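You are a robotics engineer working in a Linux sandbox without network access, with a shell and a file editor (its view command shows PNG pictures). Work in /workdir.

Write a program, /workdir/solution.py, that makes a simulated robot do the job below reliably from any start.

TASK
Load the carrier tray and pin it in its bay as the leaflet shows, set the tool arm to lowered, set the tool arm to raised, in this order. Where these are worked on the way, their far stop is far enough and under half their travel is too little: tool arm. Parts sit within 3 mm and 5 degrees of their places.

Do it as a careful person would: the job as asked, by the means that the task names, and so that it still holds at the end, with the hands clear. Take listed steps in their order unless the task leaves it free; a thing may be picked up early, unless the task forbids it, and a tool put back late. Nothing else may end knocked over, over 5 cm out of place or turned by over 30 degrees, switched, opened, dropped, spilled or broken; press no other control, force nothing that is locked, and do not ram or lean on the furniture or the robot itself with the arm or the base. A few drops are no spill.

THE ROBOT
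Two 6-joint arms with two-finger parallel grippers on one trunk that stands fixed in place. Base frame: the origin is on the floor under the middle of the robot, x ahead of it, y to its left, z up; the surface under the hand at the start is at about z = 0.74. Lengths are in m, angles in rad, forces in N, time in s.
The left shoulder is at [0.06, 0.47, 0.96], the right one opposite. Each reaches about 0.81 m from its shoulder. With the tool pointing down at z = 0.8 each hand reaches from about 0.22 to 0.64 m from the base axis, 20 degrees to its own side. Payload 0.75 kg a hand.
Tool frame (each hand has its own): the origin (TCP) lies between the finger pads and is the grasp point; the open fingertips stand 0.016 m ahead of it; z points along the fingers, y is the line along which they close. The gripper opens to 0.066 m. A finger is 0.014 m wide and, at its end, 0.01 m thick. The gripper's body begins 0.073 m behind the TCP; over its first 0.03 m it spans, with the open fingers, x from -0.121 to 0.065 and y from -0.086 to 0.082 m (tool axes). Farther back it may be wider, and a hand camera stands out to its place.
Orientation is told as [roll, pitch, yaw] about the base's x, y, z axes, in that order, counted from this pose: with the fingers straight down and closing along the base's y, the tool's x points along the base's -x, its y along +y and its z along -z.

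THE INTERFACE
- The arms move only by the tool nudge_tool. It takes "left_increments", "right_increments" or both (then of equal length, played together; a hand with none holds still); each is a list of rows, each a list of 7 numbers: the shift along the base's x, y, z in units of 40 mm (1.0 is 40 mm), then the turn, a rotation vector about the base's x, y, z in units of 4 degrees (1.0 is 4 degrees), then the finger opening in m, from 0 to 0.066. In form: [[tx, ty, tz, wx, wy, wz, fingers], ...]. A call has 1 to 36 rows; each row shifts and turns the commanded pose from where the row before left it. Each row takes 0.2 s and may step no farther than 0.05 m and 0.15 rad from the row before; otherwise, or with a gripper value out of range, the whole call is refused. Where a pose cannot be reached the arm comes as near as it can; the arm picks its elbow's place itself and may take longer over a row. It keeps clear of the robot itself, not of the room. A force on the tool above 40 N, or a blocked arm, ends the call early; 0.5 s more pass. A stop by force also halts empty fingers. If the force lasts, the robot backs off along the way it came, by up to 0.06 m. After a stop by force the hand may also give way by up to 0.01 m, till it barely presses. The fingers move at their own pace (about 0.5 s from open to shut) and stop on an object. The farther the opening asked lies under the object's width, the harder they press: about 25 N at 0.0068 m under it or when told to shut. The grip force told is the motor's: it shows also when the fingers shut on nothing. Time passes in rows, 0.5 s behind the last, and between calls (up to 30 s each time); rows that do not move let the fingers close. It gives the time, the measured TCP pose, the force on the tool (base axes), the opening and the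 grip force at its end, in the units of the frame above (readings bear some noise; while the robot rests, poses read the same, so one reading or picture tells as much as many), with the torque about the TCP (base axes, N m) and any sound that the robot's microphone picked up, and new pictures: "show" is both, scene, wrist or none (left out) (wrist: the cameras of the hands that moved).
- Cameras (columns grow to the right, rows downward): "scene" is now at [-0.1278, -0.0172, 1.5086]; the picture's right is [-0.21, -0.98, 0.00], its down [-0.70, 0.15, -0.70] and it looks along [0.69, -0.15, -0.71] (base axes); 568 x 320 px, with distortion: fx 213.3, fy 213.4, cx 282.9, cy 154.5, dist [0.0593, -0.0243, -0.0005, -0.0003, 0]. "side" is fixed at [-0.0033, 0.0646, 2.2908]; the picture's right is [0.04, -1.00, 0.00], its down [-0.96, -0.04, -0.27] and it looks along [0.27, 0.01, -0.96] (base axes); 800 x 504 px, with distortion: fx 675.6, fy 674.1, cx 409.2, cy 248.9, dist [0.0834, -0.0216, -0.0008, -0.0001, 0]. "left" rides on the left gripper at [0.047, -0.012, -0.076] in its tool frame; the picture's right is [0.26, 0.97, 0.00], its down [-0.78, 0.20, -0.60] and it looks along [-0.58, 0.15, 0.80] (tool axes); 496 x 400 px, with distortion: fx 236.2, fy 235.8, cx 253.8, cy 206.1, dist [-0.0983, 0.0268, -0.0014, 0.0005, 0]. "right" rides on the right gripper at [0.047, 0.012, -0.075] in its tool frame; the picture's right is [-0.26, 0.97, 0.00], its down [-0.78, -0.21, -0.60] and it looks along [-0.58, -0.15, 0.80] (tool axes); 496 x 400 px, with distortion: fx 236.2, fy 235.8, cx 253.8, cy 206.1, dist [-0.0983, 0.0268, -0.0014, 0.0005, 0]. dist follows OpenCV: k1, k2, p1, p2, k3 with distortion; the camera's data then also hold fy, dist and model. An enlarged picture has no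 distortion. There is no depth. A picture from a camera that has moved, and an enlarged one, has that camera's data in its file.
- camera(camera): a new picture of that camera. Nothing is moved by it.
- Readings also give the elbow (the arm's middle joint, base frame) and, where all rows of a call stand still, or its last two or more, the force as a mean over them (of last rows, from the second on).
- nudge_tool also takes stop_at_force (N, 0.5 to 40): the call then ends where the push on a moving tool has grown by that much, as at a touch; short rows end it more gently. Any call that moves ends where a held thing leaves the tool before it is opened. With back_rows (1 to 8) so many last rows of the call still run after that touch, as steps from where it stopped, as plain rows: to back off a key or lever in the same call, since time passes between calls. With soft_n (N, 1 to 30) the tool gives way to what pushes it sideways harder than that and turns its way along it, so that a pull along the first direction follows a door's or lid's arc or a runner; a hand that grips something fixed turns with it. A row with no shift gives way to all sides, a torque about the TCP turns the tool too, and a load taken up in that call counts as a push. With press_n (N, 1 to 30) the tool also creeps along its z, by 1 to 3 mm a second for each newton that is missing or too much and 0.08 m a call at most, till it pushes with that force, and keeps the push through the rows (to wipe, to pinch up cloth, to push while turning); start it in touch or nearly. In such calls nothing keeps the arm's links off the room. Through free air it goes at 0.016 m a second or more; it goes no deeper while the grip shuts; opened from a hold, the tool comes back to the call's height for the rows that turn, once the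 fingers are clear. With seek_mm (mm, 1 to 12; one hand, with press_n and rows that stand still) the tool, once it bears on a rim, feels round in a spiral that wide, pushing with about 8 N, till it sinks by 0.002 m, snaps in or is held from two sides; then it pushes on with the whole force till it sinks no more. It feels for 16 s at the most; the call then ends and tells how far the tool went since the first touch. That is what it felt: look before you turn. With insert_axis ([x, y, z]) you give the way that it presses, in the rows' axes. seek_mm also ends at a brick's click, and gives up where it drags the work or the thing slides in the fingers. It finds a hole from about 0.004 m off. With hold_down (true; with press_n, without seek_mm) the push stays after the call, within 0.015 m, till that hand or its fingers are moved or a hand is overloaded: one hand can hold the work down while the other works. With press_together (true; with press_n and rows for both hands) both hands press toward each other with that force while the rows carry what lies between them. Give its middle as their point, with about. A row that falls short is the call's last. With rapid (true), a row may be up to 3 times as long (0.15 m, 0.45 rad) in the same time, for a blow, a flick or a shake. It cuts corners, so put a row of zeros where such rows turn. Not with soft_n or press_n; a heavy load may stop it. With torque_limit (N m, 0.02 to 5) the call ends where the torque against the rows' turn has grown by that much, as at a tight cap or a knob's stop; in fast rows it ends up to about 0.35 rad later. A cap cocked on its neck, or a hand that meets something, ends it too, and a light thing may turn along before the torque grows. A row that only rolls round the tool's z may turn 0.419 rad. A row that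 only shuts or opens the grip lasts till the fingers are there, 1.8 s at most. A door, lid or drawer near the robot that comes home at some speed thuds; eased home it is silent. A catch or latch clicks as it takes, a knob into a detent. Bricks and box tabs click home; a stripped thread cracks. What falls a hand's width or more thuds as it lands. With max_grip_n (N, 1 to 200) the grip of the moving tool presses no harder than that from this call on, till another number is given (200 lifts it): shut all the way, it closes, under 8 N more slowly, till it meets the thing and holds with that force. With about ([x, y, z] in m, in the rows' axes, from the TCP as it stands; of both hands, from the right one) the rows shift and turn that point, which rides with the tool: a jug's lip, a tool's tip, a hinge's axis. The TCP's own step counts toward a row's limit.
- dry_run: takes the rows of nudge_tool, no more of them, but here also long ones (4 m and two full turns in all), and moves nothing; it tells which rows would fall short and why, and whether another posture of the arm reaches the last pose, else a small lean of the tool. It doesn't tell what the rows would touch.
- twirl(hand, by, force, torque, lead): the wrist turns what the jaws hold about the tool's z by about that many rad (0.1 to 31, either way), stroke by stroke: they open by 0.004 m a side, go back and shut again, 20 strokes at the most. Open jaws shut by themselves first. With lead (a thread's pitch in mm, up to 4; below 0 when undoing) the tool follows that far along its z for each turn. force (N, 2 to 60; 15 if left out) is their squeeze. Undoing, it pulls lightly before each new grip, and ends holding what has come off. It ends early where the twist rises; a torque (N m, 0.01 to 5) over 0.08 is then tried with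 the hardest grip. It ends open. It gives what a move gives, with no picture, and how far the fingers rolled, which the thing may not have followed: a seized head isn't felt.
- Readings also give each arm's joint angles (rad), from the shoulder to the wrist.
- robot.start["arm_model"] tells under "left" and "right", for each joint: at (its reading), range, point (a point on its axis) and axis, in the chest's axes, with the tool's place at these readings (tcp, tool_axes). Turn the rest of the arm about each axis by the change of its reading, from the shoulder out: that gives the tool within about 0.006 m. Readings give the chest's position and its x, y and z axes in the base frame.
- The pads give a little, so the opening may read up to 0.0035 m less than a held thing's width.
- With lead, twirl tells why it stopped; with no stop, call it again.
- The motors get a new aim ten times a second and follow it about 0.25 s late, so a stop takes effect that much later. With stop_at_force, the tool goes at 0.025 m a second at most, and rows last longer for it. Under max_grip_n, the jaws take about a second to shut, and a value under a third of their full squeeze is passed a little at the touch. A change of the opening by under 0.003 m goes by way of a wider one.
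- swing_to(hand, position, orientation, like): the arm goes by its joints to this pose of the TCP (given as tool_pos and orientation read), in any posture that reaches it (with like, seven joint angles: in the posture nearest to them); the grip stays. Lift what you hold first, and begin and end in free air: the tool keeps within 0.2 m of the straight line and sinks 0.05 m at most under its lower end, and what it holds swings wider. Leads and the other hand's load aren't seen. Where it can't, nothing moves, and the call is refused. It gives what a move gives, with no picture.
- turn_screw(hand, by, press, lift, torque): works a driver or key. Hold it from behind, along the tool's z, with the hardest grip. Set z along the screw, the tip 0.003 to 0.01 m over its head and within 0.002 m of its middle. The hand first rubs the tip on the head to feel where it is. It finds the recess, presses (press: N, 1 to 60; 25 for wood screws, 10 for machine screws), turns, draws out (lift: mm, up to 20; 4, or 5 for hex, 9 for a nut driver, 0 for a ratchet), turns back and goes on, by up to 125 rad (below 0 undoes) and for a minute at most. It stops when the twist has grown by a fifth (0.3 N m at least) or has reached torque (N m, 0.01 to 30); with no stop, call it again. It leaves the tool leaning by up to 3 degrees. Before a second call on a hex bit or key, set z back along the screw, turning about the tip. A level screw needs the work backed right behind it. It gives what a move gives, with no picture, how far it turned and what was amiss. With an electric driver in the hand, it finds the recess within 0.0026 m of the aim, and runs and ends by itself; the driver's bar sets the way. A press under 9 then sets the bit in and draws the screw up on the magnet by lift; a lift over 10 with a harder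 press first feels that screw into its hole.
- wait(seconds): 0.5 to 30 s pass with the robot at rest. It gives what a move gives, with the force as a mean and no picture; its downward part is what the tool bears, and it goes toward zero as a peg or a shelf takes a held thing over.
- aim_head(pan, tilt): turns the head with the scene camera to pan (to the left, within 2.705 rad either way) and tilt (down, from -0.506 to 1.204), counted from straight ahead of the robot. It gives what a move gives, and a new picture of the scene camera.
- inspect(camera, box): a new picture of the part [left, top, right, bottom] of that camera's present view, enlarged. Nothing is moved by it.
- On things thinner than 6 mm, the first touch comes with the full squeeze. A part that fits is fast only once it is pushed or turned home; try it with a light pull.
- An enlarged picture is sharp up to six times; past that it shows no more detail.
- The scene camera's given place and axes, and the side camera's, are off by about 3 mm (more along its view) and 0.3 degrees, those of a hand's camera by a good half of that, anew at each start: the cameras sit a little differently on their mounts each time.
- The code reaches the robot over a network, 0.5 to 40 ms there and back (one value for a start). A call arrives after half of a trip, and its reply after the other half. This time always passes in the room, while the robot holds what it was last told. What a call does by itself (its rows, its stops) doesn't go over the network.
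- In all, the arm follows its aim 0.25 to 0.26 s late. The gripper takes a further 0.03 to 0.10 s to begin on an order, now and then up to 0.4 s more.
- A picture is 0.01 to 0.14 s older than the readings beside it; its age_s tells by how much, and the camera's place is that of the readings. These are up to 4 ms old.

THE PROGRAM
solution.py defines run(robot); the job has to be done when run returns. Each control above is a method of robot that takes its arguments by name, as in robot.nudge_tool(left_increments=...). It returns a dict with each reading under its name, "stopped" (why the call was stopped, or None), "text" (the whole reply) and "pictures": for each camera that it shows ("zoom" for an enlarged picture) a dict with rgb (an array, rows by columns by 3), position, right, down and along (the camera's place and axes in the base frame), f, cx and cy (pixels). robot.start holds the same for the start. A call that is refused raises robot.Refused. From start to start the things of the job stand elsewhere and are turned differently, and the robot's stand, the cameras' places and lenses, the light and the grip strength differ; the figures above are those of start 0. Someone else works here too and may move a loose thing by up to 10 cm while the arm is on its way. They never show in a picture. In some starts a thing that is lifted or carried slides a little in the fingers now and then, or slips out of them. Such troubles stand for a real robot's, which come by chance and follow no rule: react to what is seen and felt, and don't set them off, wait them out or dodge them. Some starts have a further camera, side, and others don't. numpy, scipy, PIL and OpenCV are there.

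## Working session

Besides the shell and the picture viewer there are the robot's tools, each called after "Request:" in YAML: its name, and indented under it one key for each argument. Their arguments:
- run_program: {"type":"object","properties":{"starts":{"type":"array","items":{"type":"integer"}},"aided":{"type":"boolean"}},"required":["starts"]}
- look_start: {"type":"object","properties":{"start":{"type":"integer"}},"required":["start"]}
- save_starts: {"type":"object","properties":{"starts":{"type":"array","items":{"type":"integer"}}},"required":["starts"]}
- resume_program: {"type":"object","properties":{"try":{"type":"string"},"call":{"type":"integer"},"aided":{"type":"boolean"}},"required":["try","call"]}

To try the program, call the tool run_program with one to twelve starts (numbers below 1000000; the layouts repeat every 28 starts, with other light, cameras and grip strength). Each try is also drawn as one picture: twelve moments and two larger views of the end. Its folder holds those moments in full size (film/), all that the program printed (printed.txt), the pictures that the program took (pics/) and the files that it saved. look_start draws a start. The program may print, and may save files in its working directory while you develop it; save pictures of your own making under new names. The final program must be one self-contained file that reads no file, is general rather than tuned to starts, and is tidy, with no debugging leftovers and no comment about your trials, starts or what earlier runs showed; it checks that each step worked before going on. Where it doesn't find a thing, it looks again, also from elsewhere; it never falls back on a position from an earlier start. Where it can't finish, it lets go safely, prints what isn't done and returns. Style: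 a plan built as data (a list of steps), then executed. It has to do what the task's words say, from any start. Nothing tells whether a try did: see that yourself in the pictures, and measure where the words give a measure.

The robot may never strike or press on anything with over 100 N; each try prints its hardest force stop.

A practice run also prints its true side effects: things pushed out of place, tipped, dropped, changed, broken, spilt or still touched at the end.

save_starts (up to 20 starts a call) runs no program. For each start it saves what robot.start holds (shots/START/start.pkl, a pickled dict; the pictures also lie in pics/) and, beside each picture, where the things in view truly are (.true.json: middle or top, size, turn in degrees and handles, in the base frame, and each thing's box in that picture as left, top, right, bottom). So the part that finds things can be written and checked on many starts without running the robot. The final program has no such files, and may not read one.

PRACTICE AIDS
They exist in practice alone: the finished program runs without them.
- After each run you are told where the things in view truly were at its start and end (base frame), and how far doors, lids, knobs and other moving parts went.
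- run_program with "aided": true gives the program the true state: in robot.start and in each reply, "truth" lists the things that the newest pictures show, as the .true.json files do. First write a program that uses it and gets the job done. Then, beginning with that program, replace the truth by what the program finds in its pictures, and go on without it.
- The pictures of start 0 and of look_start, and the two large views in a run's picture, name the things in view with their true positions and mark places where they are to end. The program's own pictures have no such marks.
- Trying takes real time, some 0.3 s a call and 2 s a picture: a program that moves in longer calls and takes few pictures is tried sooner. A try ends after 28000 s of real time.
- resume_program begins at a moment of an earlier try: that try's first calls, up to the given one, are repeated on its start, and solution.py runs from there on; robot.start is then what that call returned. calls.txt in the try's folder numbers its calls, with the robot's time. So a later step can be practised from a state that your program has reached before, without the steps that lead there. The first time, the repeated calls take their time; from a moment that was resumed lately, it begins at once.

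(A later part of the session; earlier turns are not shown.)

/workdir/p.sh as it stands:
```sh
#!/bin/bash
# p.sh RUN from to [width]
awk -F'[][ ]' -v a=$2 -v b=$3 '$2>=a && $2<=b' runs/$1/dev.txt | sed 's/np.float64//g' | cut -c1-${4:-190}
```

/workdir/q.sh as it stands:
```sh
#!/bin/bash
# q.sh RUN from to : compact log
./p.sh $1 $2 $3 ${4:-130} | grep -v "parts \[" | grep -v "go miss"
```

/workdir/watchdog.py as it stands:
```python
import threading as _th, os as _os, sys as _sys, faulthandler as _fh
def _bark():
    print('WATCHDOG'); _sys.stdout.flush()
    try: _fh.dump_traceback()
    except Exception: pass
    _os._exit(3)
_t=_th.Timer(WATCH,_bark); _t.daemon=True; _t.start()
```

View /workdir/runs/023_start10/film.png

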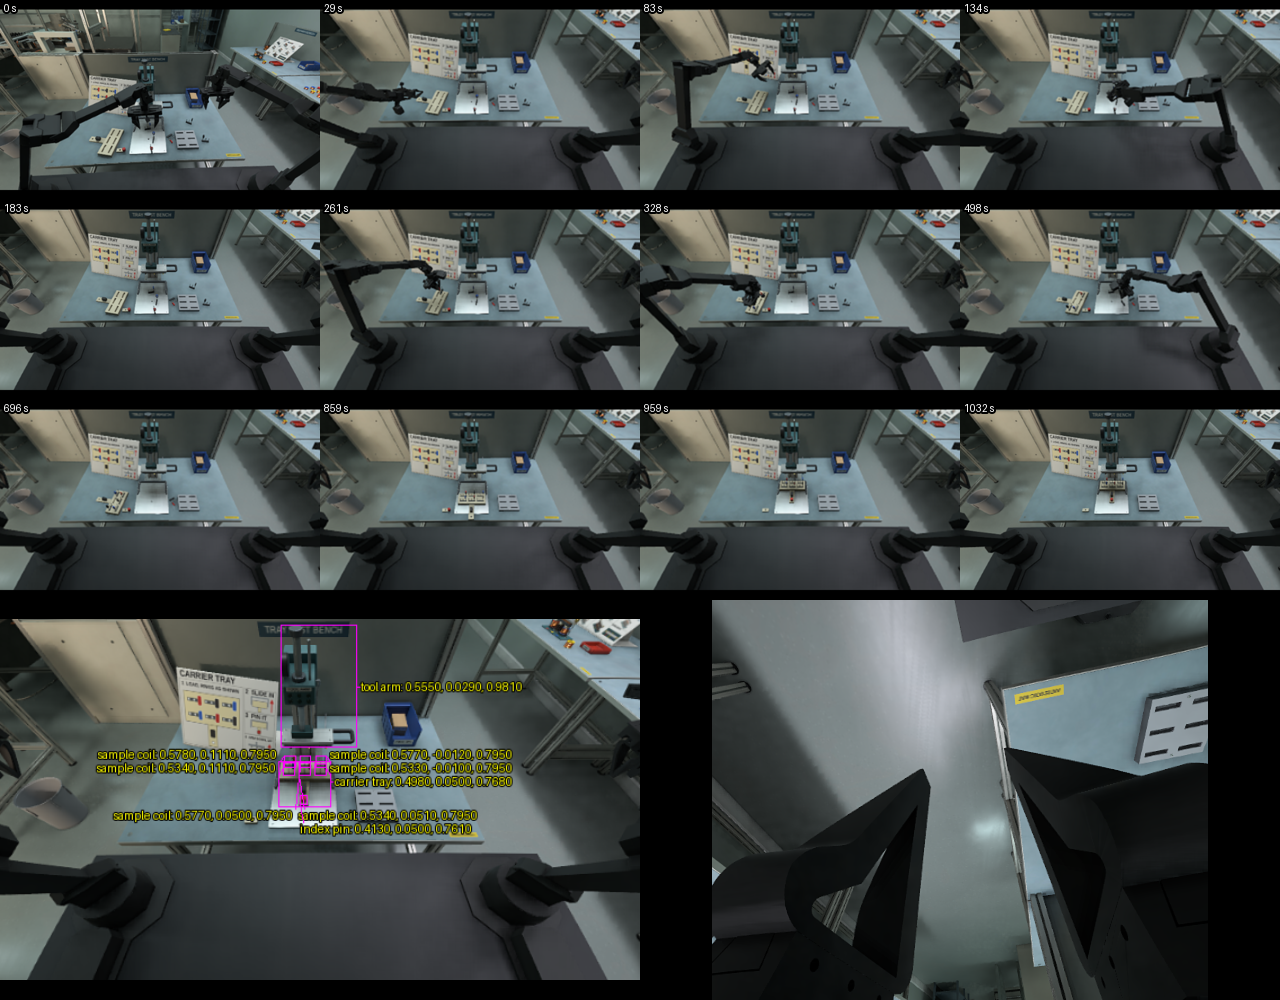

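```bash
cd /workdir; for t in $(grep TROUBLE runs/023_start8/dev.txt | tr -d '[' | cut -d' ' -f1); do ./p.sh 023_start8 $((t-6)) $((t+12)) 250 | sed 's/(.\(red\|bla\|blu\).[^)]*), *//g' | cut -c1-170; echo; done; grep "STOPPED\|SOUND" runs/023*/dev.txt | cut -c1-100
```

```text
[279 813s]   grip 0.022 gap 22.1
[280 814s]     go miss [-1.8 -0.2  2.4] [-0.7 -0.3  0.2] F [-0.1  0.9 -6.1]
[281 816s]     tray 0.75 0.31 moved [0.2 0.2 0.0|0.3 0.1 -0.0]
[281 816s]     measure blue coil 0.75 0.83 moved [0.0 -0.0 0.2|-0.3 -0.1 -0.4]
[281 816s] STEP clear the tray's way 6
[281 821s]   hop pin right relay 8.4 from [405.2 126.9 759.9|90.1 -1.3 -1.4] to [253.3 -241.7 740.0|0.0 0.0 -60.0] lean 45 w 0.02 gc 3.0
[285 834s]   parts [('blu', 0.85, 'cs', [363,
[285 834s] TROUBLE the pin isn't where it was
[285 834s] STEP survey the bench 6
[289 845s]   tray [412.6 351.1 740.0|0.0 0.0 5.9] in bay [-353.1 -91.9 0.0|0.0 0.0 96.0]
[297 880s]   parts [('red', 0.81, 'cs', [423,
[297 880s] STEP find all parts 3

[446 1160s]     approach miss [ 0.5 -0.3  1.2] joints [-2.  -3.7  1.8  3.3 -1.4 -8.4]
[447 1161s]     go miss [-0.3  0.4  0.7] [ 0. -0. -0.] F [-0.4 -1.1  2.1]
[448 1163s]     go miss [0.2 2.  2.5] [ 0.2 -0.4  0. ] F [-1.8 -5.3  4. ]
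[450 1165s]   grip 0.036 gap 36.2
[451 1166s]     go miss [-0.5  2.2  4.5] [ 0.6 -0.1  0.1] F [ 3.3  9.1 -2.9]
[452 1169s]     tray 0.6 0.29 moved [0.4 -0.7 1.2|0.0 -0.0 -1.2]
[452 1170s]     measure pin 0.75 0.71 moved [-2.4 -4.0 -0.7|-0.4 1.3 -0.4]
[452 1170s] TROUBLE the pin doesn't sit right
[452 1170s] STEP survey the bench 6
[456 1180s]   tray [502.1 -1.6 750.0|0.0 0.0 -89.6] in bay [-0.6 -1.7 10.0|0.0 0.0 0.5]
[459 1183s]   parts [('red', 0.81, 'cs', [480, -
[459 1183s] STEP withdraw and check 2
[461 1188s]   tray [502.1 -1.6 750.0|0.0 0.0 -89.6] in bay [-0.5 -1.7 10.0|0.0 0.0 0.5]
[464 1191s]   parts [('red', 0.81, 'cs', [480, -

runs/023_start10/dev.txt:[361 915s] SOUND ['heard: thud']
runs/023_start2/dev.txt:[452 1165s] SOUND ['heard: thud']
runs/023_start8/dev.txt:[407 1096s] SOUND ['heard: thud']
runs/023_start9/dev.txt:[387 1021s] SOUND ['heard: thud']
```

```bash
cd /workdir; wc -l src/*.py; cat dev.sh; cat devwrap.py; ./q.sh 023_start8 370 470 220
```

```text
    96 src/a_head.py
   199 src/b_shapes.py
   185 src/c_vision.py
   229 src/d_arm.py
   301 src/e_room.py
   358 src/f_know.py
   644 src/g_job.py
  2012 total
#!/bin/bash
# dev.sh WATCH_SECONDS [STOP_AT]
./mk.sh
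(echo "WATCH=$1; STOP_AT='$2'"; cat watchdog.py lib.py; python3 -c "print('_HOOKS='+repr(open('hooks.py').read()))"; cat devwrap.py) > solution.py
python3 -m py_compile solution.py && echo built

# ======== DEV
import pickle as _pk, time as _tm, traceback as _tb
np.set_printoptions(precision=1,suppress=True,linewidth=200)
_LOG=[]; _T0=_tm.time(); _OUT=open('dev.txt','w')
def say(*a):
    print(f'[{len(_LOG)} {_tm.time()-_T0:.0f}s]',*a,file=_OUT,flush=True)
def _pack(r):
    r=dict(r); r.pop('text',None)
    r['pictures']={k:{**p,'rgb':cv2.imencode('.png',p['rgb'])[1].tobytes()} for k,p in (r.get('pictures') or {}).items()}
    return r
class _Proxy:
    def __init__(s,robot): s.r=robot; s.start=robot.start; s.Refused=robot.Refused; s.f=open('log.pk','wb'); s.put('start',{},robot.start)
    def put(s,name,k,r): _LOG.append(name); _pk.dump((name,k,_pack(r) if isinstance(r,dict) else r),s.f); s.f.flush()
    def __getattr__(s,name):
        def call(**k):
            try: r=getattr(s.r,name)(**k)
            except s.Refused as e: s.put(name,k,str(e)); raise
            s.put(name,k,r)
            if r.get('stopped'): say('STOPPED',r['stopped'])
            t=r.get('text','')
            for w in ('thud','click','crack','sound','heard'):
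                if w in t: say('SOUND',[l for l in t.split('\n') if w in l][:1]); break
            return r
        return call
exec(_HOOKS)
_run=run
def run(robot):
    try: _run(_Proxy(robot))
    except _Stop: pass
    except Exception: say(_tb.format_exc()); print(_tb.format_exc()[-600:])
    say('END'); print('calls',len(_LOG),'real',round(_tm.time()-_T0),'cpu',round(_tm.process_time()))
[372 1022s]   tray [503.2 -2.9 750.0|-0.0 -0.0 -90.1] in bay [0.7 -0.6 10.0|0.0 0.0 0.0]
[375 1025s] STEP pin the tray 6
[375 1026s]   hop pin right final 1.8 from [252.9 -441.8 740.0|-0.0 -0.0 -90.0] to [361.6 -2.6 741.0|0.0 0.0 149.9] lean 30 w 0.02 gc 0.2
[379 1035s]     measure pin 0.84 1.0 moved [2.4 1.6 2.9|0.3 0.2 -0.4]
[381 1037s]   grip 0.0 gap 18.5
[383 1039s]     hold 0.89 0.46 moved [-0.9 0.2 -0.2|0.3 0.1 0.0] vs grasp [-0.6 0.1 0.1|0.3 -0.0 -0.1]
[386 1048s]     hold 0.82 0.46 moved [-0.0 0.0 0.1|0.0 0.1 0.0] vs grasp [-0.6 0.1 0.2|0.3 0.0 -0.1]
[386 1048s]     tray 0.74 0.16 moved [-1.0 -1.6 1.6|-0.3 0.0 0.2] load in tray [3.1 -141.5 24.6|1.1 -1.3 -120.0]
[388 1050s]     hold 0.87 0.47 moved [0.7 0.3 0.8|-0.1 0.1 -0.0] vs grasp [0.1 0.4 1.1|0.2 0.1 -0.1]
[388 1053s]     tray 0.6 0.15 moved [1.3 0.2 0.5|0.1 0.0 -0.4] load in tray [0.5 -142.1 18.1|-0.1 -0.0 -119.9]
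[389 1056s]     approach miss [ 3.6 -0.2 -1.6] joints [ -5.6   9.2 -11.8  -0.2   4.   -2.7]
[390 1057s]     approach miss [ 1.5 -2.5 -4.2] joints [-5.2  7.1  0.1  3.5 -0.4 -0.7]
[391 1058s]     approach miss [-0.9  0.2 -0.5] joints [ 1.5  1.  -0.7  1.6  1.8  4.3]
[392 1060s]     hold 0.88 0.46 moved [0.1 0.2 0.0|-0.0 0.1 -0.0] vs grasp [0.2 0.6 1.1|0.2 0.2 -0.1]
[392 1062s]     tray 0.62 0.14 moved [-0.6 -0.4 -0.4|-0.1 0.1 0.2] load in tray [-0.1 -142.4 14.6|0.2 0.1 -120.5]
[397 1072s]   grip 0.036 gap 36.1
[399 1076s]     tray 0.61 0.3 moved [-0.0 -0.5 -0.8|-0.4 0.1 -0.1]
[399 1077s]     measure pin 0.76 0.66 moved [-1.4 -0.7 -2.1|0.4 -0.6 -0.1]
[399 1077s] STEP lower the tool arm 4
[400 1079s]   depth 2.6
[403 1089s]     measure tool arm 0.58 1.0 moved [3.5 1.0 -0.4|0.5 -1.0 0.0]
[405 1092s]   grip 0.0 gap 13.7
[407 1096s] SOUND ['heard: thud']
[410 1102s]   depth 83.7
[410 1102s] STEP raise the tool arm 4
[415 1111s]   depth 2.3
[415 1111s] STEP withdraw and check 2
[417 1113s]   grip 0.036 gap 36.1
[421 1120s]   tray [502.7 -2.1 750.0|0.0 0.0 -89.9] in bay [-0.1 -1.1 10.0|0.0 0.0 0.2]
[425 1124s]   depth 2.6
[425 1124s] STEP pin the tray 6
[425 1125s]   hop pin right final 2.8 from [359.2 -2.2 743.9|1.1 0.1 149.9] to [361.1 -2.3 741.0|0.0 0.0 150.1] lean 30 w 0.02 gc 0.2
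[430 1135s]     measure pin 0.82 0.88 moved [1.1 0.7 1.4|-0.2 -0.0 0.4]
[432 1137s]     approach miss [1.1 0.4 1.7] joints [-0.4 -1.3 -2.2 -3.7  2.3 -5.4]
[433 1138s]     approach miss [1.2 0.7 2.1] joints [-2.6 -4.  -0.1  2.2 -4.  -2.4]
[434 1139s]     approach miss [-0.5 -1.  -0.8] joints [-1.1 -1.9  5.5  3.3 -3.9 -4.4]
[435 1141s]   grip 0.0 gap 18.5
[437 1143s]     hold 0.86 0.44 moved [0.1 0.0 1.0|-0.2 -0.0 0.0] vs grasp [0.0 -0.1 1.8|-0.1 0.2 0.2]
[439 1146s]     hold 0.85 0.46 moved [0.2 -0.1 -0.2|-0.0 -0.0 -0.0] vs grasp [0.3 -0.2 1.6|-0.2 0.2 0.2]
[439 1146s]     tray 0.72 0.17 moved [-0.3 -3.2 1.4|-0.3 -0.0 1.2] load in tray [-2.1 -140.3 29.9|0.7 -0.7 -121.1]
[441 1148s]     hold 0.87 0.46 moved [0.1 0.3 0.1|-0.2 -0.0 -0.0] vs grasp [0.3 0.1 1.7|-0.4 0.2 0.2]
[441 1150s]     tray 0.65 0.15 moved [-0.1 -0.3 0.5|0.0 0.1 0.1] load in tray [-0.2 -139.3 18.0|-0.0 0.8 -120.3]
[442 1152s]     approach miss [ 0.5 -1.1 -1.1] joints [-1.6  2.3 -0.9  1.7  3.1 -0.6]
[443 1153s]     approach miss [-0.7 -0.5  0.4] joints [ 0.1 -5.2  8.7 -1.4 -6.9  4.4]
[444 1154s]     hold 0.88 0.46 moved [-0.2 0.1 -0.1|-0.1 -0.0 -0.0] vs grasp [0.1 0.2 1.6|-0.4 0.2 0.2]
[444 1157s]     tray 0.62 0.15 moved [-0.4 0.1 -0.6|-0.0 -0.0 0.0] load in tray [0.8 -142.2 15.9|-0.4 0.2 -120.0]
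[445 1159s]     approach miss [-1.9 -1.5 -1.9] joints [ 1.8  1.   3.9  3.2  3.7 -1.4]
[446 1160s]     approach miss [ 0.5 -0.3  1.2] joints [-2.  -3.7  1.8  3.3 -1.4 -8.4]
[450 1165s]   grip 0.036 gap 36.2
[452 1169s]     tray 0.6 0.29 moved [0.4 -0.7 1.2|0.0 -0.0 -1.2]
[452 1170s]     measure pin 0.75 0.71 moved [-2.4 -4.0 -0.7|-0.4 1.3 -0.4]
[452 1170s] TROUBLE the pin doesn't sit right
[452 1170s] STEP survey the bench 6
[456 1180s]   tray [502.1 -1.6 750.0|0.0 0.0 -89.6] in bay [-0.6 -1.7 10.0|0.0 0.0 0.5]
[459 1183s] STEP withdraw and check 2
[461 1188s]   tray [502.1 -1.6 750.0|0.0 0.0 -89.6] in bay [-0.5 -1.7 10.0|0.0 0.0 0.5]
[465 1192s]   depth 2.5
[465 1192s] END
```

```bash
cd /workdir; cat src/g_job.py
```

```text
# ---------------------------------------------------------------- the job

LIFT, LEAST_LIFT = 0.02, 0.008      # how far a thing is raised when taken
HOVER = 0.045                       # from how high it is put in its place
TRAY_HEIGHTS = (0.026, 0.052)       # of the tray's foot over the bench while it is carried
ENTRY = shift(y=-0.135, z=PLATE)    # the tray on the plate before the guides, in the bay's frame
HOME = shift(z=PLATE)
CORRIDOR = blocks((-135, 135, -330, 60, 0, 60))
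STROKE = 0.08                       # of the tool arm
IN_HAND = (0.001, 0.0007, 0.002, 0.012, 0.015, 0.012)       # slack of a held thing, in the grip's axes
ASKEW_IN_HAND, SWIVELLED = (0.003, 0.001, 0.003, 0.03, 0.1, 0.03), (0.003, 0.003, 0.003, 0.05, 0.1, 0.1)
UPRIGHT, TOPPLED = (0.004, 0.004, 0.0025, 0.012, 0.012, 0.08), (0.004, 0.004, 0.0025, 0.06, 0.06, 0.08)
ON_BENCH = (0.005, 0.005, 0.002, 0.008, 0.008, 0.04)
MOST_ACTS = 150


@dataclass
class Hop:
    """One way to move a thing: to its place, or to a resting place on the way there."""
    cost: float
    thing: Thing
    arm: Arm
    grasp: Grasp
    goal: np.ndarray
    final: bool


class Job:
    def __init__(self, robot):
        self.room = Room(robot)
        self.arms = self.room.arms
        self.achieved = set()       # steps that leave no trace in the room's state
        self.stops = {}             # the tool arm's depth as it was seen at its stops
        self.blame = Counter()      # for each arm and grasp, a charge for having failed

    # -- moving an arm

    def router(self, arm, opening, load=None, hold=None):
        extra, riders = [], self.room.riders() if load is self.room.tray else []
        for thing in [load] + riders if load else []:
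            extra.append(carried(thing.kind.balls, hold @ inverse(load.frame) @ thing.frame))
        return Router(arm, self.room.boxes(load, *riders), opening, np.vstack(extra) if extra else ())

    def travel(self, arm, joints, opening=None):
        """Takes an arm through the air to a posture, once the other one is out of the way."""
        self.withdraw(arm)
        self.route(arm, joints, opening)

    def route(self, arm, joints, opening=None):
        router = self.router(arm, max(arm.gap, opening or 0), arm.load, arm.hold)
        path = router.by_joints(arm.joints, joints)
        if path is None:
            raise Trouble(f"there is no clear way for the {arm.name} arm")
        arm.opening = opening or arm.opening
        arm.follow(router.paced(path, 0.035 if arm.load else 0.05))

    def withdraw(self, but=None):
        for arm in self.arms:
            if arm is not but and np.abs(arm.joints - arm.parked).max() > 0.15:
                self.route(arm, arm.parked)

    # -- getting to know the room

    def clear_view(self):
        for arm in self.arms:
            arm.swing(arm.parked)
        self.achieved.add("clear view")

    def gaze(self, look):
        """Looks with the head turned ahead, and to either side if that doesn't do."""
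        self.withdraw()
        for pan in (0.0, 0.3, -0.3):
            self.room.head.aim(pan)
            try:
                return look()
            except Trouble:
                if pan < 0:
                    raise

    def calibrate(self, arm):
        """Looks at landmarks from several postures, to learn how far the arm's readings are off."""
        room = self.room
        room.sightings = [each for each in room.sightings if each.eye is not arm]
        view = self.gaze(room.find_tray)
        near = min((room.tray, room.rack), key=lambda thing: np.linalg.norm(thing.middle - SHOULDER * (1, arm.side, 1)))
        if near is room.tray:
            near = replace(near)        # the tray may be moved later; its sightings stay with this place
            room.note(room.head, room.head.told, near, view.fit(TRAY.shape, near.frame, FREE, NARROW))
        visited, count = [arm.parked], 0
        for thing in (near, near, near, room.bay, near, near, room.bay, near, near, near):
            options = room.viewpoints(arm, thing.middle, (0.24, 0.3))
            if count == 7 or not len(options):
                continue
            novelty = np.linalg.norm((options[:, None] - np.array(visited)) * (1.5, 1, 1, 1, 1, 0.5), axis=2).min(1)
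            visited.append(options[np.argmax(novelty - strain(options) if count else -strain(options))])
            self.travel(arm, visited[-1], WIDE)
            view = arm.look().among(room.screens(thing, room.tray if thing.kind is TRAY else thing))
            match = self.seek(view, thing, 0.07 if count < 2 else 0.03, FREE)
            if match.score > 0.55 and match.seen > 0.4:
                room.note(arm, arm.joints, thing, match)
                room.adjust()
                count += 1
                arm.margin = 0.04 / 2 ** count
        misfits = [np.linalg.norm(each.misfit(arm.errors, each.thing.frame)) for each in room.sightings if each.eye is arm]
        if count < 5 or sorted(misfits)[-2] > 6:
            raise Trouble(f"the {arm.name} hand's pictures don't agree with each other")
        arm.margin = 0.0
        self.achieved.add(arm.name)

    @staticmethod
    def seek(view, thing, radius, slack):
        """Finds a large thing in a hand's picture, up to so far from where it is expected."""
        spots = thing.frame[:3, 3] + grid((-radius, radius), (-radius, radius), 0.003)
        attitudes = spin(EZ, heading(thing.frame) + np.arange(-9, 10, 3) * DEG)
        frames = [thing.frame] + view.search(thing.kind.sketch, attitudes, spots, 2.5, 4, 0.01)
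        return max((view.fit(thing.kind.shape, frame, slack, BROAD) for frame in frames), key=lambda match: match.score * match.seen ** 0.3)

    def overlook(self, point, radius, sought=None):
        """Looks at the parts round a point from above, with the nearer hand that can."""
        for arm in sorted(self.arms, key=lambda arm: -arm.side * point[1]):
            options = self.room.viewpoints(arm, point, (0.22, 0.27))
            if len(options) and not arm.load:
                steepness = -arm.camera(options, arm.errors)[:, 2, 2]
                self.travel(arm, options[np.argmax(steepness - strain(options))], WIDE)
                return self.room.revise(arm.look(point + corners((-radius - 0.03,) * 3, (radius + 0.03,) * 3)), point, radius, sought)

    def survey(self):
        self.gaze(self.room.survey)
        self.achieved.add("survey")

    def all_found(self):
        room = self.room
        return room.pinned() or not (room.lacking(room.parts) or any(part.doubtful for part in room.parts))

    def search(self):
        """Looks closer at doubtful parts, and with the hands' cameras all over the bench for missing ones."""
        room = self.room
        for part in [part for part in room.parts if part.doubtful]:
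            self.overlook(part.middle, 0.06, part)
            if not room.sighted(part):
                room.voids.append(part.middle)
            room.parts = [other for other in room.parts if other is not part]
        for x, y in itertools.product((0, 0.2, -0.2, 0.4, -0.4), (0.02, -0.19)):
            if room.lacking(room.parts):
                self.overlook(carry(room.bay.frame, (x, y, 0.02)), 0.15)
        if room.lacking(room.parts):
            raise Trouble(f"a {room.lacking(room.parts)[0].name} isn't in sight")

    # -- where the tray is

    def tray_in_bay(self):
        return inverse(self.room.bay.frame) @ self.room.tray.frame

    def tray_before_bay(self):
        local = self.tray_in_bay()
        return abs(local[0, 3]) < 0.012 and -0.15 < local[1, 3] < 0.008 and abs(heading(local)) < 8 * DEG

    def tray_home(self):
        room = self.room
        return room.pinned() or room.tray.off(levelled(room.bay.frame, room.tray.frame[2, 3])) < 0.005

    def in_the_way(self):
        corridor = placed(self.room.bay.frame, CORRIDOR)
        return [part for part in self.room.loose() if clearance(corridor, part.corners[None], 0)[0] < 0.001]

    # -- planning how to move a thing

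    def hops(self, costs, thing, grasps, goals, final):
        return [Hop(costs[a, k, g] + self.blame[self.arms[a], grasps[g]], thing, self.arms[a], grasps[g], goals[k], final)
                for a, k, g in np.argwhere(np.isfinite(costs))]

    def direct_hops(self, thing, goals):
        grasps, boxes = [grasp for grasp in thing.kind.grasps if grasp.fine], self.room.obstacles(thing)
        costs = efforts(self.arms, [thing.frame], grasps, LEAST_LIFT, boxes) + efforts(self.arms, goals, grasps, HOVER, boxes)
        return self.hops(costs, thing, grasps, goals, True)

    def relay_hops(self, thing, goals, avoid=()):
        """Ways to a resting place from which the thing is easier to bring to one of the goals."""
        def onward(costs, places):
            fine = costs + [0 if grasp.fine else np.inf for grasp in grasps]
            far = np.linalg.norm(places[:, :3, 3] - goals[0][:3, 3], axis=1)
            raising = costs + [0 if lean(grasp.frame) > 120 * DEG else np.inf for grasp in grasps]
            return np.min([(fine + give).min((0, 2)), 10 + 20 * far + fine.min((0, 2)), 12 + 20 * far + raising.min((0, 2))], axis=0)

        grasps, places, boxes = thing.kind.grasps, self.room.free_places(thing, avoid), self.room.obstacles(thing)
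        take = efforts(self.arms, [thing.frame], grasps, LEAST_LIFT, boxes)
        if not len(places) or not np.isfinite(take).any():
            return []
        useful = sorted({*np.argsort(take[:, 0], 1)[:, :14].ravel(), *(k for k, grasp in enumerate(grasps) if grasp.fine or abs(lean(grasp.frame) / DEG - 130) < 6)})
        grasps, take = [grasps[k] for k in useful], take[..., useful]
        give = efforts(self.arms, goals, grasps, HOVER, boxes).min(1, keepdims=True)
        rough = efforts(self.arms, places, grasps, LIFT)
        places = places[np.argsort((take + rough).min((0, 2)) + onward(rough, places))[:60]]
        rest = efforts(self.arms, places, grasps, LIFT, boxes)
        moved = np.linalg.norm(places[:, :3, 3] - thing.frame[:3, 3], axis=1)
        return self.hops(take + rest + (3 + onward(rest, places) + moved)[:, None], thing, grasps, places, False)

    @staticmethod
    def tray_way(router, start, goal, hold):
        """The lowest level way for the tray, or None."""
        ways = (router.level(start, levelled(goal, BENCH + height), hold) for height in TRAY_HEIGHTS)
        return next((way for way in ways if way is not None), None)

    def lifted(self, arm, tool, thing):
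        """The tool's pose once it has raised a thing, by as much as there is room for."""
        heights = np.linspace(LEAST_LIFT, LIFT, 4)
        tools = pose(np.outer(heights, EZ)) @ tool
        gaps = np.nan_to_num(Router(arm, self.room.obstacles(thing), 0.0).gaps(arm.solve(tools)), nan=-1)
        return tools[np.argmax(np.minimum(gaps, 0.008) + 0.01 * heights)]

    def open_hop(self, hops):
        """The cheapest of the hops for which there is a way to the thing and on with it, or None."""
        failed = []
        for hop in sorted(hops, key=lambda hop: hop.cost):
            arm, grasp, thing, hold = hop.arm, hop.grasp, hop.thing, inverse(hop.grasp.frame)
            if len(failed) > 10 or failed.count((arm, grasp, thing)) > 1:
                continue
            loaded = self.router(arm, grasp.width, thing, hold)
            if thing is self.room.tray:
                way = self.tray_way(loaded, thing.frame, hop.goal, hold)
            else:
                ends = [self.lifted(arm, thing.frame @ grasp.frame, thing), shift(z=HOVER if hop.final else LIFT) @ hop.goal @ grasp.frame]
                way = loaded.by_joints(*arm.solve(np.array(ends)))
            if way is not None and self.router(arm, grasp.opening).by_joints(arm.joints, arm.solve(thing.frame @ grasp.back())) is not None:
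                return hop
            failed.append((arm, grasp, thing))
        return None

    def choose(self, errands, avoid=()):
        """The best hop for any of these things, each with its goals."""
        direct = [hop for thing, goals in errands for hop in self.direct_hops(thing, goals)]
        hop = self.open_hop([hop for hop in direct if hop.cost < 4.5])
        for thing, goals in errands:
            hop = hop or self.open_hop([hop for hop in direct if hop.thing is thing] + self.relay_hops(thing, goals, avoid))
        if not hop:
            raise Trouble(f"there is no way to get at the {errands[0][0].kind.name}")
        return hop

    # -- measuring with a hand's camera

    def measure(self, view, arm, thing, slack, prior=None):
        view, prior = view.among(self.room.screens(thing)), thing.frame if prior is None else prior
        rough = view.fit(thing.kind.shape, thing.frame, slack, BROAD, prior, arm.grip_axes).frame
        match = view.settle(thing.kind.shape, [thing.frame, rough], slack, arm.grip_axes, prior)
        if match.score < 0.45:
            raise Trouble(f"the {thing.kind.name} isn't where it was")
        return match.frame

    def measure_part(self, arm, part):
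        view = arm.look(part.middle + 1.3 * (part.corners - part.middle))
        if part.snug:
            part.frame = self.measure(view, arm, part, NEAR)
        else:
            part.frame = self.measure(view, arm, part, UPRIGHT if part.upright else TOPPLED, self.room.rested(part))

    def measure_tray(self, view, arm):
        room, tray = self.room, self.room.tray
        held = [solid.at(arm.tool @ arm.hold) for solid in arm.load.kind.shape.solids] if arm.load else []
        view, prior = view.among(held + room.screens(tray)), levelled(tray.frame, room.tray_level(tray.frame))
        least, rivalry = (0.4, 0.12) if self.tray_before_bay() else (0.55, 0.03)     # in the bay little of it is seen
        match = view.fit(TRAY.shape, tray.frame, ON_BENCH, BROAD, prior)
        if match.score < 0.66:
            rivals = [view.fit(TRAY.shape, pose(aside) @ prior, ON_BENCH, BROAD) for aside in grid((-0.006, 0.007), (-0.006, 0.007), 0.006)]
            match = max(rivals + [match], key=lambda other: other.score + rivalry * (other is match))
        if match.score < least:
            raise Trouble("the tray isn't where it was")
        room.move_tray(match.frame)

    def measure_hold(self, view, arm):
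        """Finds how the load sits in the fingers, in which it may have sunk, tipped or turned. What can't be seen
        is taken to have stayed. Gives False if the load is in sight and still can't be made out."""
        kind, frame, axes = arm.load.kind, arm.tool @ arm.hold, arm.grip_axes
        if not arm.gripping:
            raise Trouble(f"the {kind.name} is no longer held as it was")
        view, tips = view.among(self.room.screens(arm.load)), pose(carry(arm.tool, (0, 0, 0.01)))
        fits = [(view.fit(kind.shape, shift(z=-sunk) @ frame, IN_HAND, (4, 3, 2, 2), axes=axes), 14 * sunk) for sunk in (0, 0.003, 0.006)]
        fits += [(view.fit(kind.shape, pose(aside * axes[:, 0]) @ frame, IN_HAND, (3, 2, 2), frame, axes), 0.02) for aside in (-MM, MM)]
< truncated lines 280-329 >
...art for part in room.parts if part is not thing], False
        return True

    def let_go(self, arm, frame=None):
        """Opens the fingers and backs off. The load is left at this pose, or else where it hangs."""
        thing, grasp = arm.load, arm.grasp
        if thing and frame is None:
            frame = arm.tool @ arm.hold
        arm.relax()
        arm.load = None
        if thing is self.room.tray:
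            self.room.move_tray(frame)
        elif thing and thing is not self.room.tool_arm:
            thing.frame = frame
            self.room.parts.append(thing)
        arm.release(grasp.opening)
        arm.go(arm.tool @ inverse(grasp.frame) @ grasp.back(), pace=0.007)

    def set_down(self, arm, goal):
        """Stands the load on a surface that it hangs over."""
        self.measure_hold(arm.look(), arm)
        self.close_in(arm, *(shift(z=height) @ goal @ inverse(arm.hold) for height in (0.013, 0.006)))
        arm.go(shift(z=goal[2, 3] - 0.001 - (arm.tool @ arm.hold)[2, 3]) @ arm.tool, pace=0.002, learn=False)
        self.let_go(arm, pose((*(arm.tool @ arm.hold)[:2, 3], goal[2, 3]), goal[:3, :3]))

    def insert(self, arm, local, rim):
        """Fits the load into the tray at this pose in the tray's frame; rim is the height of the opening over the tray's foot."""
        def tool_for(height):
            return tray.frame @ shift(z=height - local[2, 3]) @ local @ inverse(arm.hold)

        def look(points=None):
            view = arm.look(points)
            if not self.measure_hold(view, arm):
                raise Trouble(f"the {part.kind.name} can't be made out in the fingers")
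            self.measure_tray(view, arm)

        def height():
            return (inverse(tray.frame) @ arm.tool @ arm.hold)[2, 3]

        def lower(goal):
            arm.go(shift(z=goal - height()) @ arm.tool, pace=0.002, learn=False)

        room, part, tray = self.room, arm.load, self.room.tray
        surroundings = carry(local, corners((-0.04, -0.025, 0.01), (0.04, 0.025, 0.065)))
        self.travel(arm, arm.solve(tool_for(local[2, 3] + HOVER)))
        look()
        for _ in range(3):
            arm.go(tool_for(rim + 0.013), tool_for(rim + 0.008), pace=0.006)
            for gap in (0.005, 0.0045):
                look(carry(tray.frame, surroundings))
                arm.approach(tool_for(rim + gap), -0.005 * EZ, carry(arm.hold, part.kind.marks[1:]), 0.0009)
            lower(rim - 0.006)
            if height() < rim - 0.003:
                break
            lower(rim + 0.01)
        else:
            raise Trouble(f"the {part.kind.name} doesn't go in")
        entered, rest = arm.tool, shift(z=local[2, 3] - 0.001 - height())
        for aside in ((0, 0), *circle(0.002, count=4)):
            arm.go(shift(*aside) @ entered, shift(*aside) @ rest @ entered, pace=0.002, learn=False)
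            if height() < local[2, 3] + 0.004:
                break
        self.let_go(arm, tray.frame @ local)
        view = arm.look(carry(tray.frame, surroundings))
        self.measure_tray(view, arm)
        part.frame = self.measure(view, arm, part, SOCKETED)
        if not room.snap(part, local).snug:
            raise Trouble(f"the {part.kind.name} doesn't sit right")

    def carry_tray(self, arm, goal):
        arm.go(levelled(arm.load.frame, BENCH + TRAY_HEIGHTS[0]) @ inverse(arm.hold), pace=0.004, learn=False)
        self.measure_hold(arm.look(), arm)
        router = self.router(arm, arm.gap, arm.load, arm.hold)
        path = self.tray_way(router, arm.tool @ arm.hold, goal, arm.hold)
        if path is None:
            raise Trouble("there is no clear way for the tray")
        arm.go(arm.frames(path[0])[1], pace=0.004, learn=False)
        arm.follow(router.paced(path, 0.014))
        self.set_down(arm, goal)

    def move(self, hop, rim=None):
        """Carries out a hop. Until it has worked, grasps like its own are charged for it."""
        room, arm = self.room, hop.arm
        local, blame = inverse(room.tray.frame) @ hop.goal, self.blame.copy()
        self.blame.update({(arm, grasp): 1 for grasp in hop.thing.kind.grasps if apart(grasp.frame, hop.grasp.frame)[1] < 10 * DEG})
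        if not self.take(hop):
            return
        self.achieved.discard("check")
        if arm.load is room.tray:
            self.carry_tray(arm, hop.goal)
        else:
            arm.go(self.lifted(arm, arm.tool, arm.load), pace=0.005)
            self.measure_hold(arm.look(), arm)
            if hop.final:
                self.insert(arm, local, rim)
            else:
                self.travel(arm, arm.solve(shift(z=LIFT) @ hop.goal @ inverse(arm.hold)))
                self.set_down(arm, hop.goal)
        self.blame = blame

    # -- the steps

    def load_coil(self):
        room = self.room
        errands = []
        for coil in room.loose():
            others = [box for part in room.parts if part is not coil for box in part.boxes]
            goals = [room.tray.frame @ local for kind, local in room.order if kind is coil.kind]
            goals = [goal for goal in goals if clearance(others, carry(goal, [[(x, 0, 0.022) for x in (-0.02, 0, 0.02)]]), 0)[0] > 0.008]
            if goals:
                errands.append((coil, goals))
        if not errands:
            raise Trouble("no coil is left for the empty pockets")
        self.move(self.choose(errands), TRAY_TOP)

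    @staticmethod
    def pin_goals(tray_frame):
        return list(tray_frame @ PINNED @ spin(EZ, np.arange(0, 360, 15) * DEG))

    def clear_corridor(self):
        room = self.room
        avoid = placed(room.bay.frame, blocks((-170, 170, -400, 100, 0, 60), (-600, 0, -400, 100, 0, 60)))
        hop = self.open_hop(self.relay_hops(self.in_the_way()[0], self.pin_goals(room.bay.frame @ HOME), avoid))
        if not hop:
            raise Trouble("there is no way to get at what lies in the tray's way")
        self.move(hop)

    def bring_tray(self):
        self.move(self.choose([(self.room.tray, [self.room.bay.frame @ ENTRY])]))

    def slide_tray(self):
        room, tray, home = self.room, self.room.tray, self.room.bay.frame @ HOME
        grasps = list(sliding_grasps())
        costs = efforts(self.arms, [tray.frame, home], grasps, 0.0, room.obstacles(tray)).sum(1, keepdims=True)
        hop = min(self.hops(costs, tray, grasps, [home], True), key=lambda hop: hop.cost, default=None)
        if not hop:
            raise Trouble("neither hand can slide the tray")
        if not self.take(hop):
            return
        arm, height = hop.arm, hop.arm.tool[2, 3]
        for depth in (max(self.tray_in_bay()[1, 3], -0.135), -0.07, -0.012, 0.006):
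            view = arm.look()
            self.measure_hold(view, arm)
            room.move_tray(arm.tool @ arm.hold)
            match = view.among(room.screens(room.bay)).fit(BAY.shape, room.bay.frame, (0.001,) * 3 + (0.005,) * 3, BROAD[2:])
            goal = (match.frame if match.score > 0.5 else room.bay.frame) @ HOME @ shift(y=depth) @ inverse(arm.hold)
            if depth > self.tray_in_bay()[1, 3] - 0.002:
                arm.go(pose((*goal[:2, 3], height), goal[:3, :3]), pace=0.005, learn=False)
        self.let_go(arm)
        self.achieved.discard("survey")

    def pin_tray(self):
        pin = next(part for part in self.room.parts if part.kind is PIN)
        self.move(self.choose([(pin, self.pin_goals(self.room.tray.frame))]), TONGUE)

    def tool_arm_depth(self):
        """How far the tool arm is down, by the scene camera."""
        room, tool_arm = self.room, self.room.tool_arm
        raised, lowered = room.bay.frame, room.bay.frame @ shift(z=-STROKE)
        view = room.head.look(np.vstack([Thing(HEAD, frame).corners for frame in (raised, lowered)]))
        view = view.among(room.screens(tool_arm))
        match = max((view.fit(HEAD.shape, between(raised, lowered, share), (0.001, 0.001, 0.01, 0.003, 0.003, 0.003), BROAD[1:])
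                     for share in np.linspace(0, 1, 9)), key=lambda match: match.score)
        if match.score < 0.45:
            raise Trouble("the tool arm isn't in sight")
        depth = raised[2, 3] - match.frame[2, 3]
        tool_arm.frame = raised @ shift(z=-depth)
        return depth

    def take_handle(self):
        room, tool_arm = self.room, self.room.tool_arm
        self.tool_arm_depth()
        stations = [room.bay.frame @ shift(z=z) for z in (0.008, -STROKE / 2, -STROKE - 0.008)]
        costs = efforts(self.arms, stations, HEAD.grasps, 0.0, room.boxes(tool_arm)).sum(1, keepdims=True)
        for hop in sorted(self.hops(costs, tool_arm, HEAD.grasps, [tool_arm.frame], True), key=lambda hop: hop.cost):
            arm, grasp = hop.arm, hop.grasp
            if clearance(tool_arm.boxes[1:], *arm.balls(arm.solve(tool_arm.frame @ grasp.frame), grasp.opening)) > 0.008:
                break
        else:
            raise Trouble("neither hand can work the tool arm")
        self.blame[arm, grasp] += 2
        self.travel(arm, arm.solve(tool_arm.frame @ grasp.back()), grasp.opening)
        frame = self.measure(arm.look(), arm, tool_arm, (0.004,) * 3 + (0.01,) * 3)
        tool_arm.frame = room.bay.frame @ shift(z=(carry(frame, HEAD.shape.middle) - carry(room.bay.frame, HEAD.shape.middle))[2])
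        self.close_in(arm, frame @ grasp.back(), frame @ grasp.frame)
        self.clasp(arm, grasp, tool_arm)
        return arm

    def set_tool_arm(self, name, depth):
        room = self.room
        arm = next((arm for arm in self.arms if arm.load is room.tool_arm), None) or self.take_handle()
        sense = 1 if depth else -1

        def push(beyond, pace):
            before = arm.tool[2, 3]
            arm.go(room.bay.frame @ shift(z=-depth - sense * beyond) @ inverse(arm.hold), pace=pace, learn=False)
            return sense * (before - arm.tool[2, 3])

        push(-0.004, 0.006)
        push(0.006, 0.0015)
        stalled = any(push(beyond, 0.0015) < 0.001 for beyond in (0.011, 0.016, 0.021))
        self.stops[name] = self.tool_arm_depth()
        if not stalled or sense * (depth - self.stops[name]) > 0.008:
            raise Trouble(f"the tool arm doesn't come to its stop; it is {self.stops[name] / MM:.0f} mm down")
        self.achieved.add(name)

    def finish(self):
        for arm in self.arms:
            if arm.load is self.room.tool_arm:
                self.let_go(arm)
        self.survey()
        if self.tool_arm_depth() > self.stops["raised"] + 0.003:
            self.achieved.discard("raised")
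        if len(self.room.seated()) < len(POCKETS):
            raise Trouble("not all coils are seen in their pockets")
        self.achieved.add("finish")

    def check_load(self):
        self.survey()
        self.achieved.add("check")

    def free_hands(self):
        """Stands a part that is still in a hand on a free place."""
        for arm in self.arms:
            if arm.load:
                arm.load.frame, grasp = arm.tool @ arm.hold, replace(arm.grasp, frame=inverse(arm.hold))
                places = self.room.free_places(arm.load, ())
                costs = efforts([arm], places, [grasp], LIFT, self.room.boxes())[0, :, 0]
                if not np.isfinite(costs).any():
                    raise Trouble(f"there is no place for the {arm.load.kind.name}")
                self.travel(arm, arm.solve(shift(z=LIFT) @ places[costs.argmin()] @ grasp.frame))
                self.set_down(arm, places[costs.argmin()])

    def recover(self):
        """Gets the hands out of whatever they were at, so that the room can be looked at afresh."""
        room = self.room
        self.achieved -= {"survey", "finish"}
        for arm in [arm for arm in self.arms if arm.load]:
            arm.read(arm.robot.wait(seconds=0.5))
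            frame = arm.tool @ arm.hold
            if arm.load is room.tray and arm.gap > SHUT:
                level = room.on_surface(carry(frame, corners((-0.098, -0.16, 0), (0.098, 0.046, 0))))[:, 2].max()
                arm.go(shift(z=min(level, BENCH + PLATE) - frame[2, 3]) @ arm.tool, pace=0.003, learn=False)
            if arm.gap <= SHUT:
                arm.load = None
            if arm.load in (room.tray, room.tool_arm):
                self.let_go(arm)
            elif frame[2, 3] < BENCH + 0.04:
                arm.go(shift(z=LIFT) @ arm.tool, pace=0.005, learn=False)

    def give_up(self):
        if self.room.tray:
            self.recover()
            self.free_hands()
            self.withdraw()


@dataclass
class Step:
    name: str
    act: Callable
    done: Callable
    patience: int = 6       # how often it may fail


def plan(job):
    room = job.room

    def achieved(name):
        return lambda: name in job.achieved

    def loaded(count):
        return lambda: len(room.seated()) >= count or job.tray_home()

    return [
        Step("move the arms out of the camera's way", job.clear_view, achieved("clear view")),
        Step("find the bay", partial(job.gaze, room.find_fixtures), lambda: room.bay and room.rack, 2),
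        Step("read the leaflet", partial(job.gaze, room.read_leaflet), lambda: room.order, 2),
        *(Step(f"calibrate the {arm.name} arm", partial(job.calibrate, arm), achieved(arm.name), 4) for arm in job.arms),
        Step("survey the bench", job.survey, achieved("survey")),
        Step("free the hands", job.free_hands, lambda: all(arm.load in (None, room.tool_arm) for arm in job.arms)),
        Step("find all parts", job.search, job.all_found, 3),
        *(Step(f"load coil {count}", job.load_coil, loaded(count)) for count in range(1, len(POCKETS) + 1)),
        Step("clear the tray's way", job.clear_corridor, lambda: job.tray_home() or not job.in_the_way()),
        Step("bring the tray to the bay", job.bring_tray, job.tray_before_bay),
        Step("check the load", job.check_load, lambda: "check" in job.achieved or job.tray_home()),
        Step("slide the tray home", job.slide_tray, job.tray_home),
        Step("pin the tray", job.pin_tray, room.pinned),
        Step("lower the tool arm", partial(job.set_tool_arm, "lowered", STROKE), achieved("lowered"), 4),
        Step("raise the tool arm", partial(job.set_tool_arm, "raised", 0.0), achieved("raised"), 4),
        Step("withdraw and check", job.finish, achieved("finish"), 2),
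    ]


def run(robot):
    def attempt(name, act):
        try:
            act()
        except (Trouble, robot.Refused) as trouble:
            print(f"{name}: {trouble}")
            return False
        return True

    job = Job(robot)
    steps = plan(job)
    for _ in range(MOST_ACTS):
        step = next((step for step in steps if not step.done()), None)
        if step is None:
            return
        if not step.patience:
            break
        if not attempt(step.name, step.act):
            step.patience -= 1
            attempt("get clear", job.recover)
    attempt("let go", job.give_up)
    print("Not done:", ", ".join(later.name for later in steps[steps.index(step):]))
```

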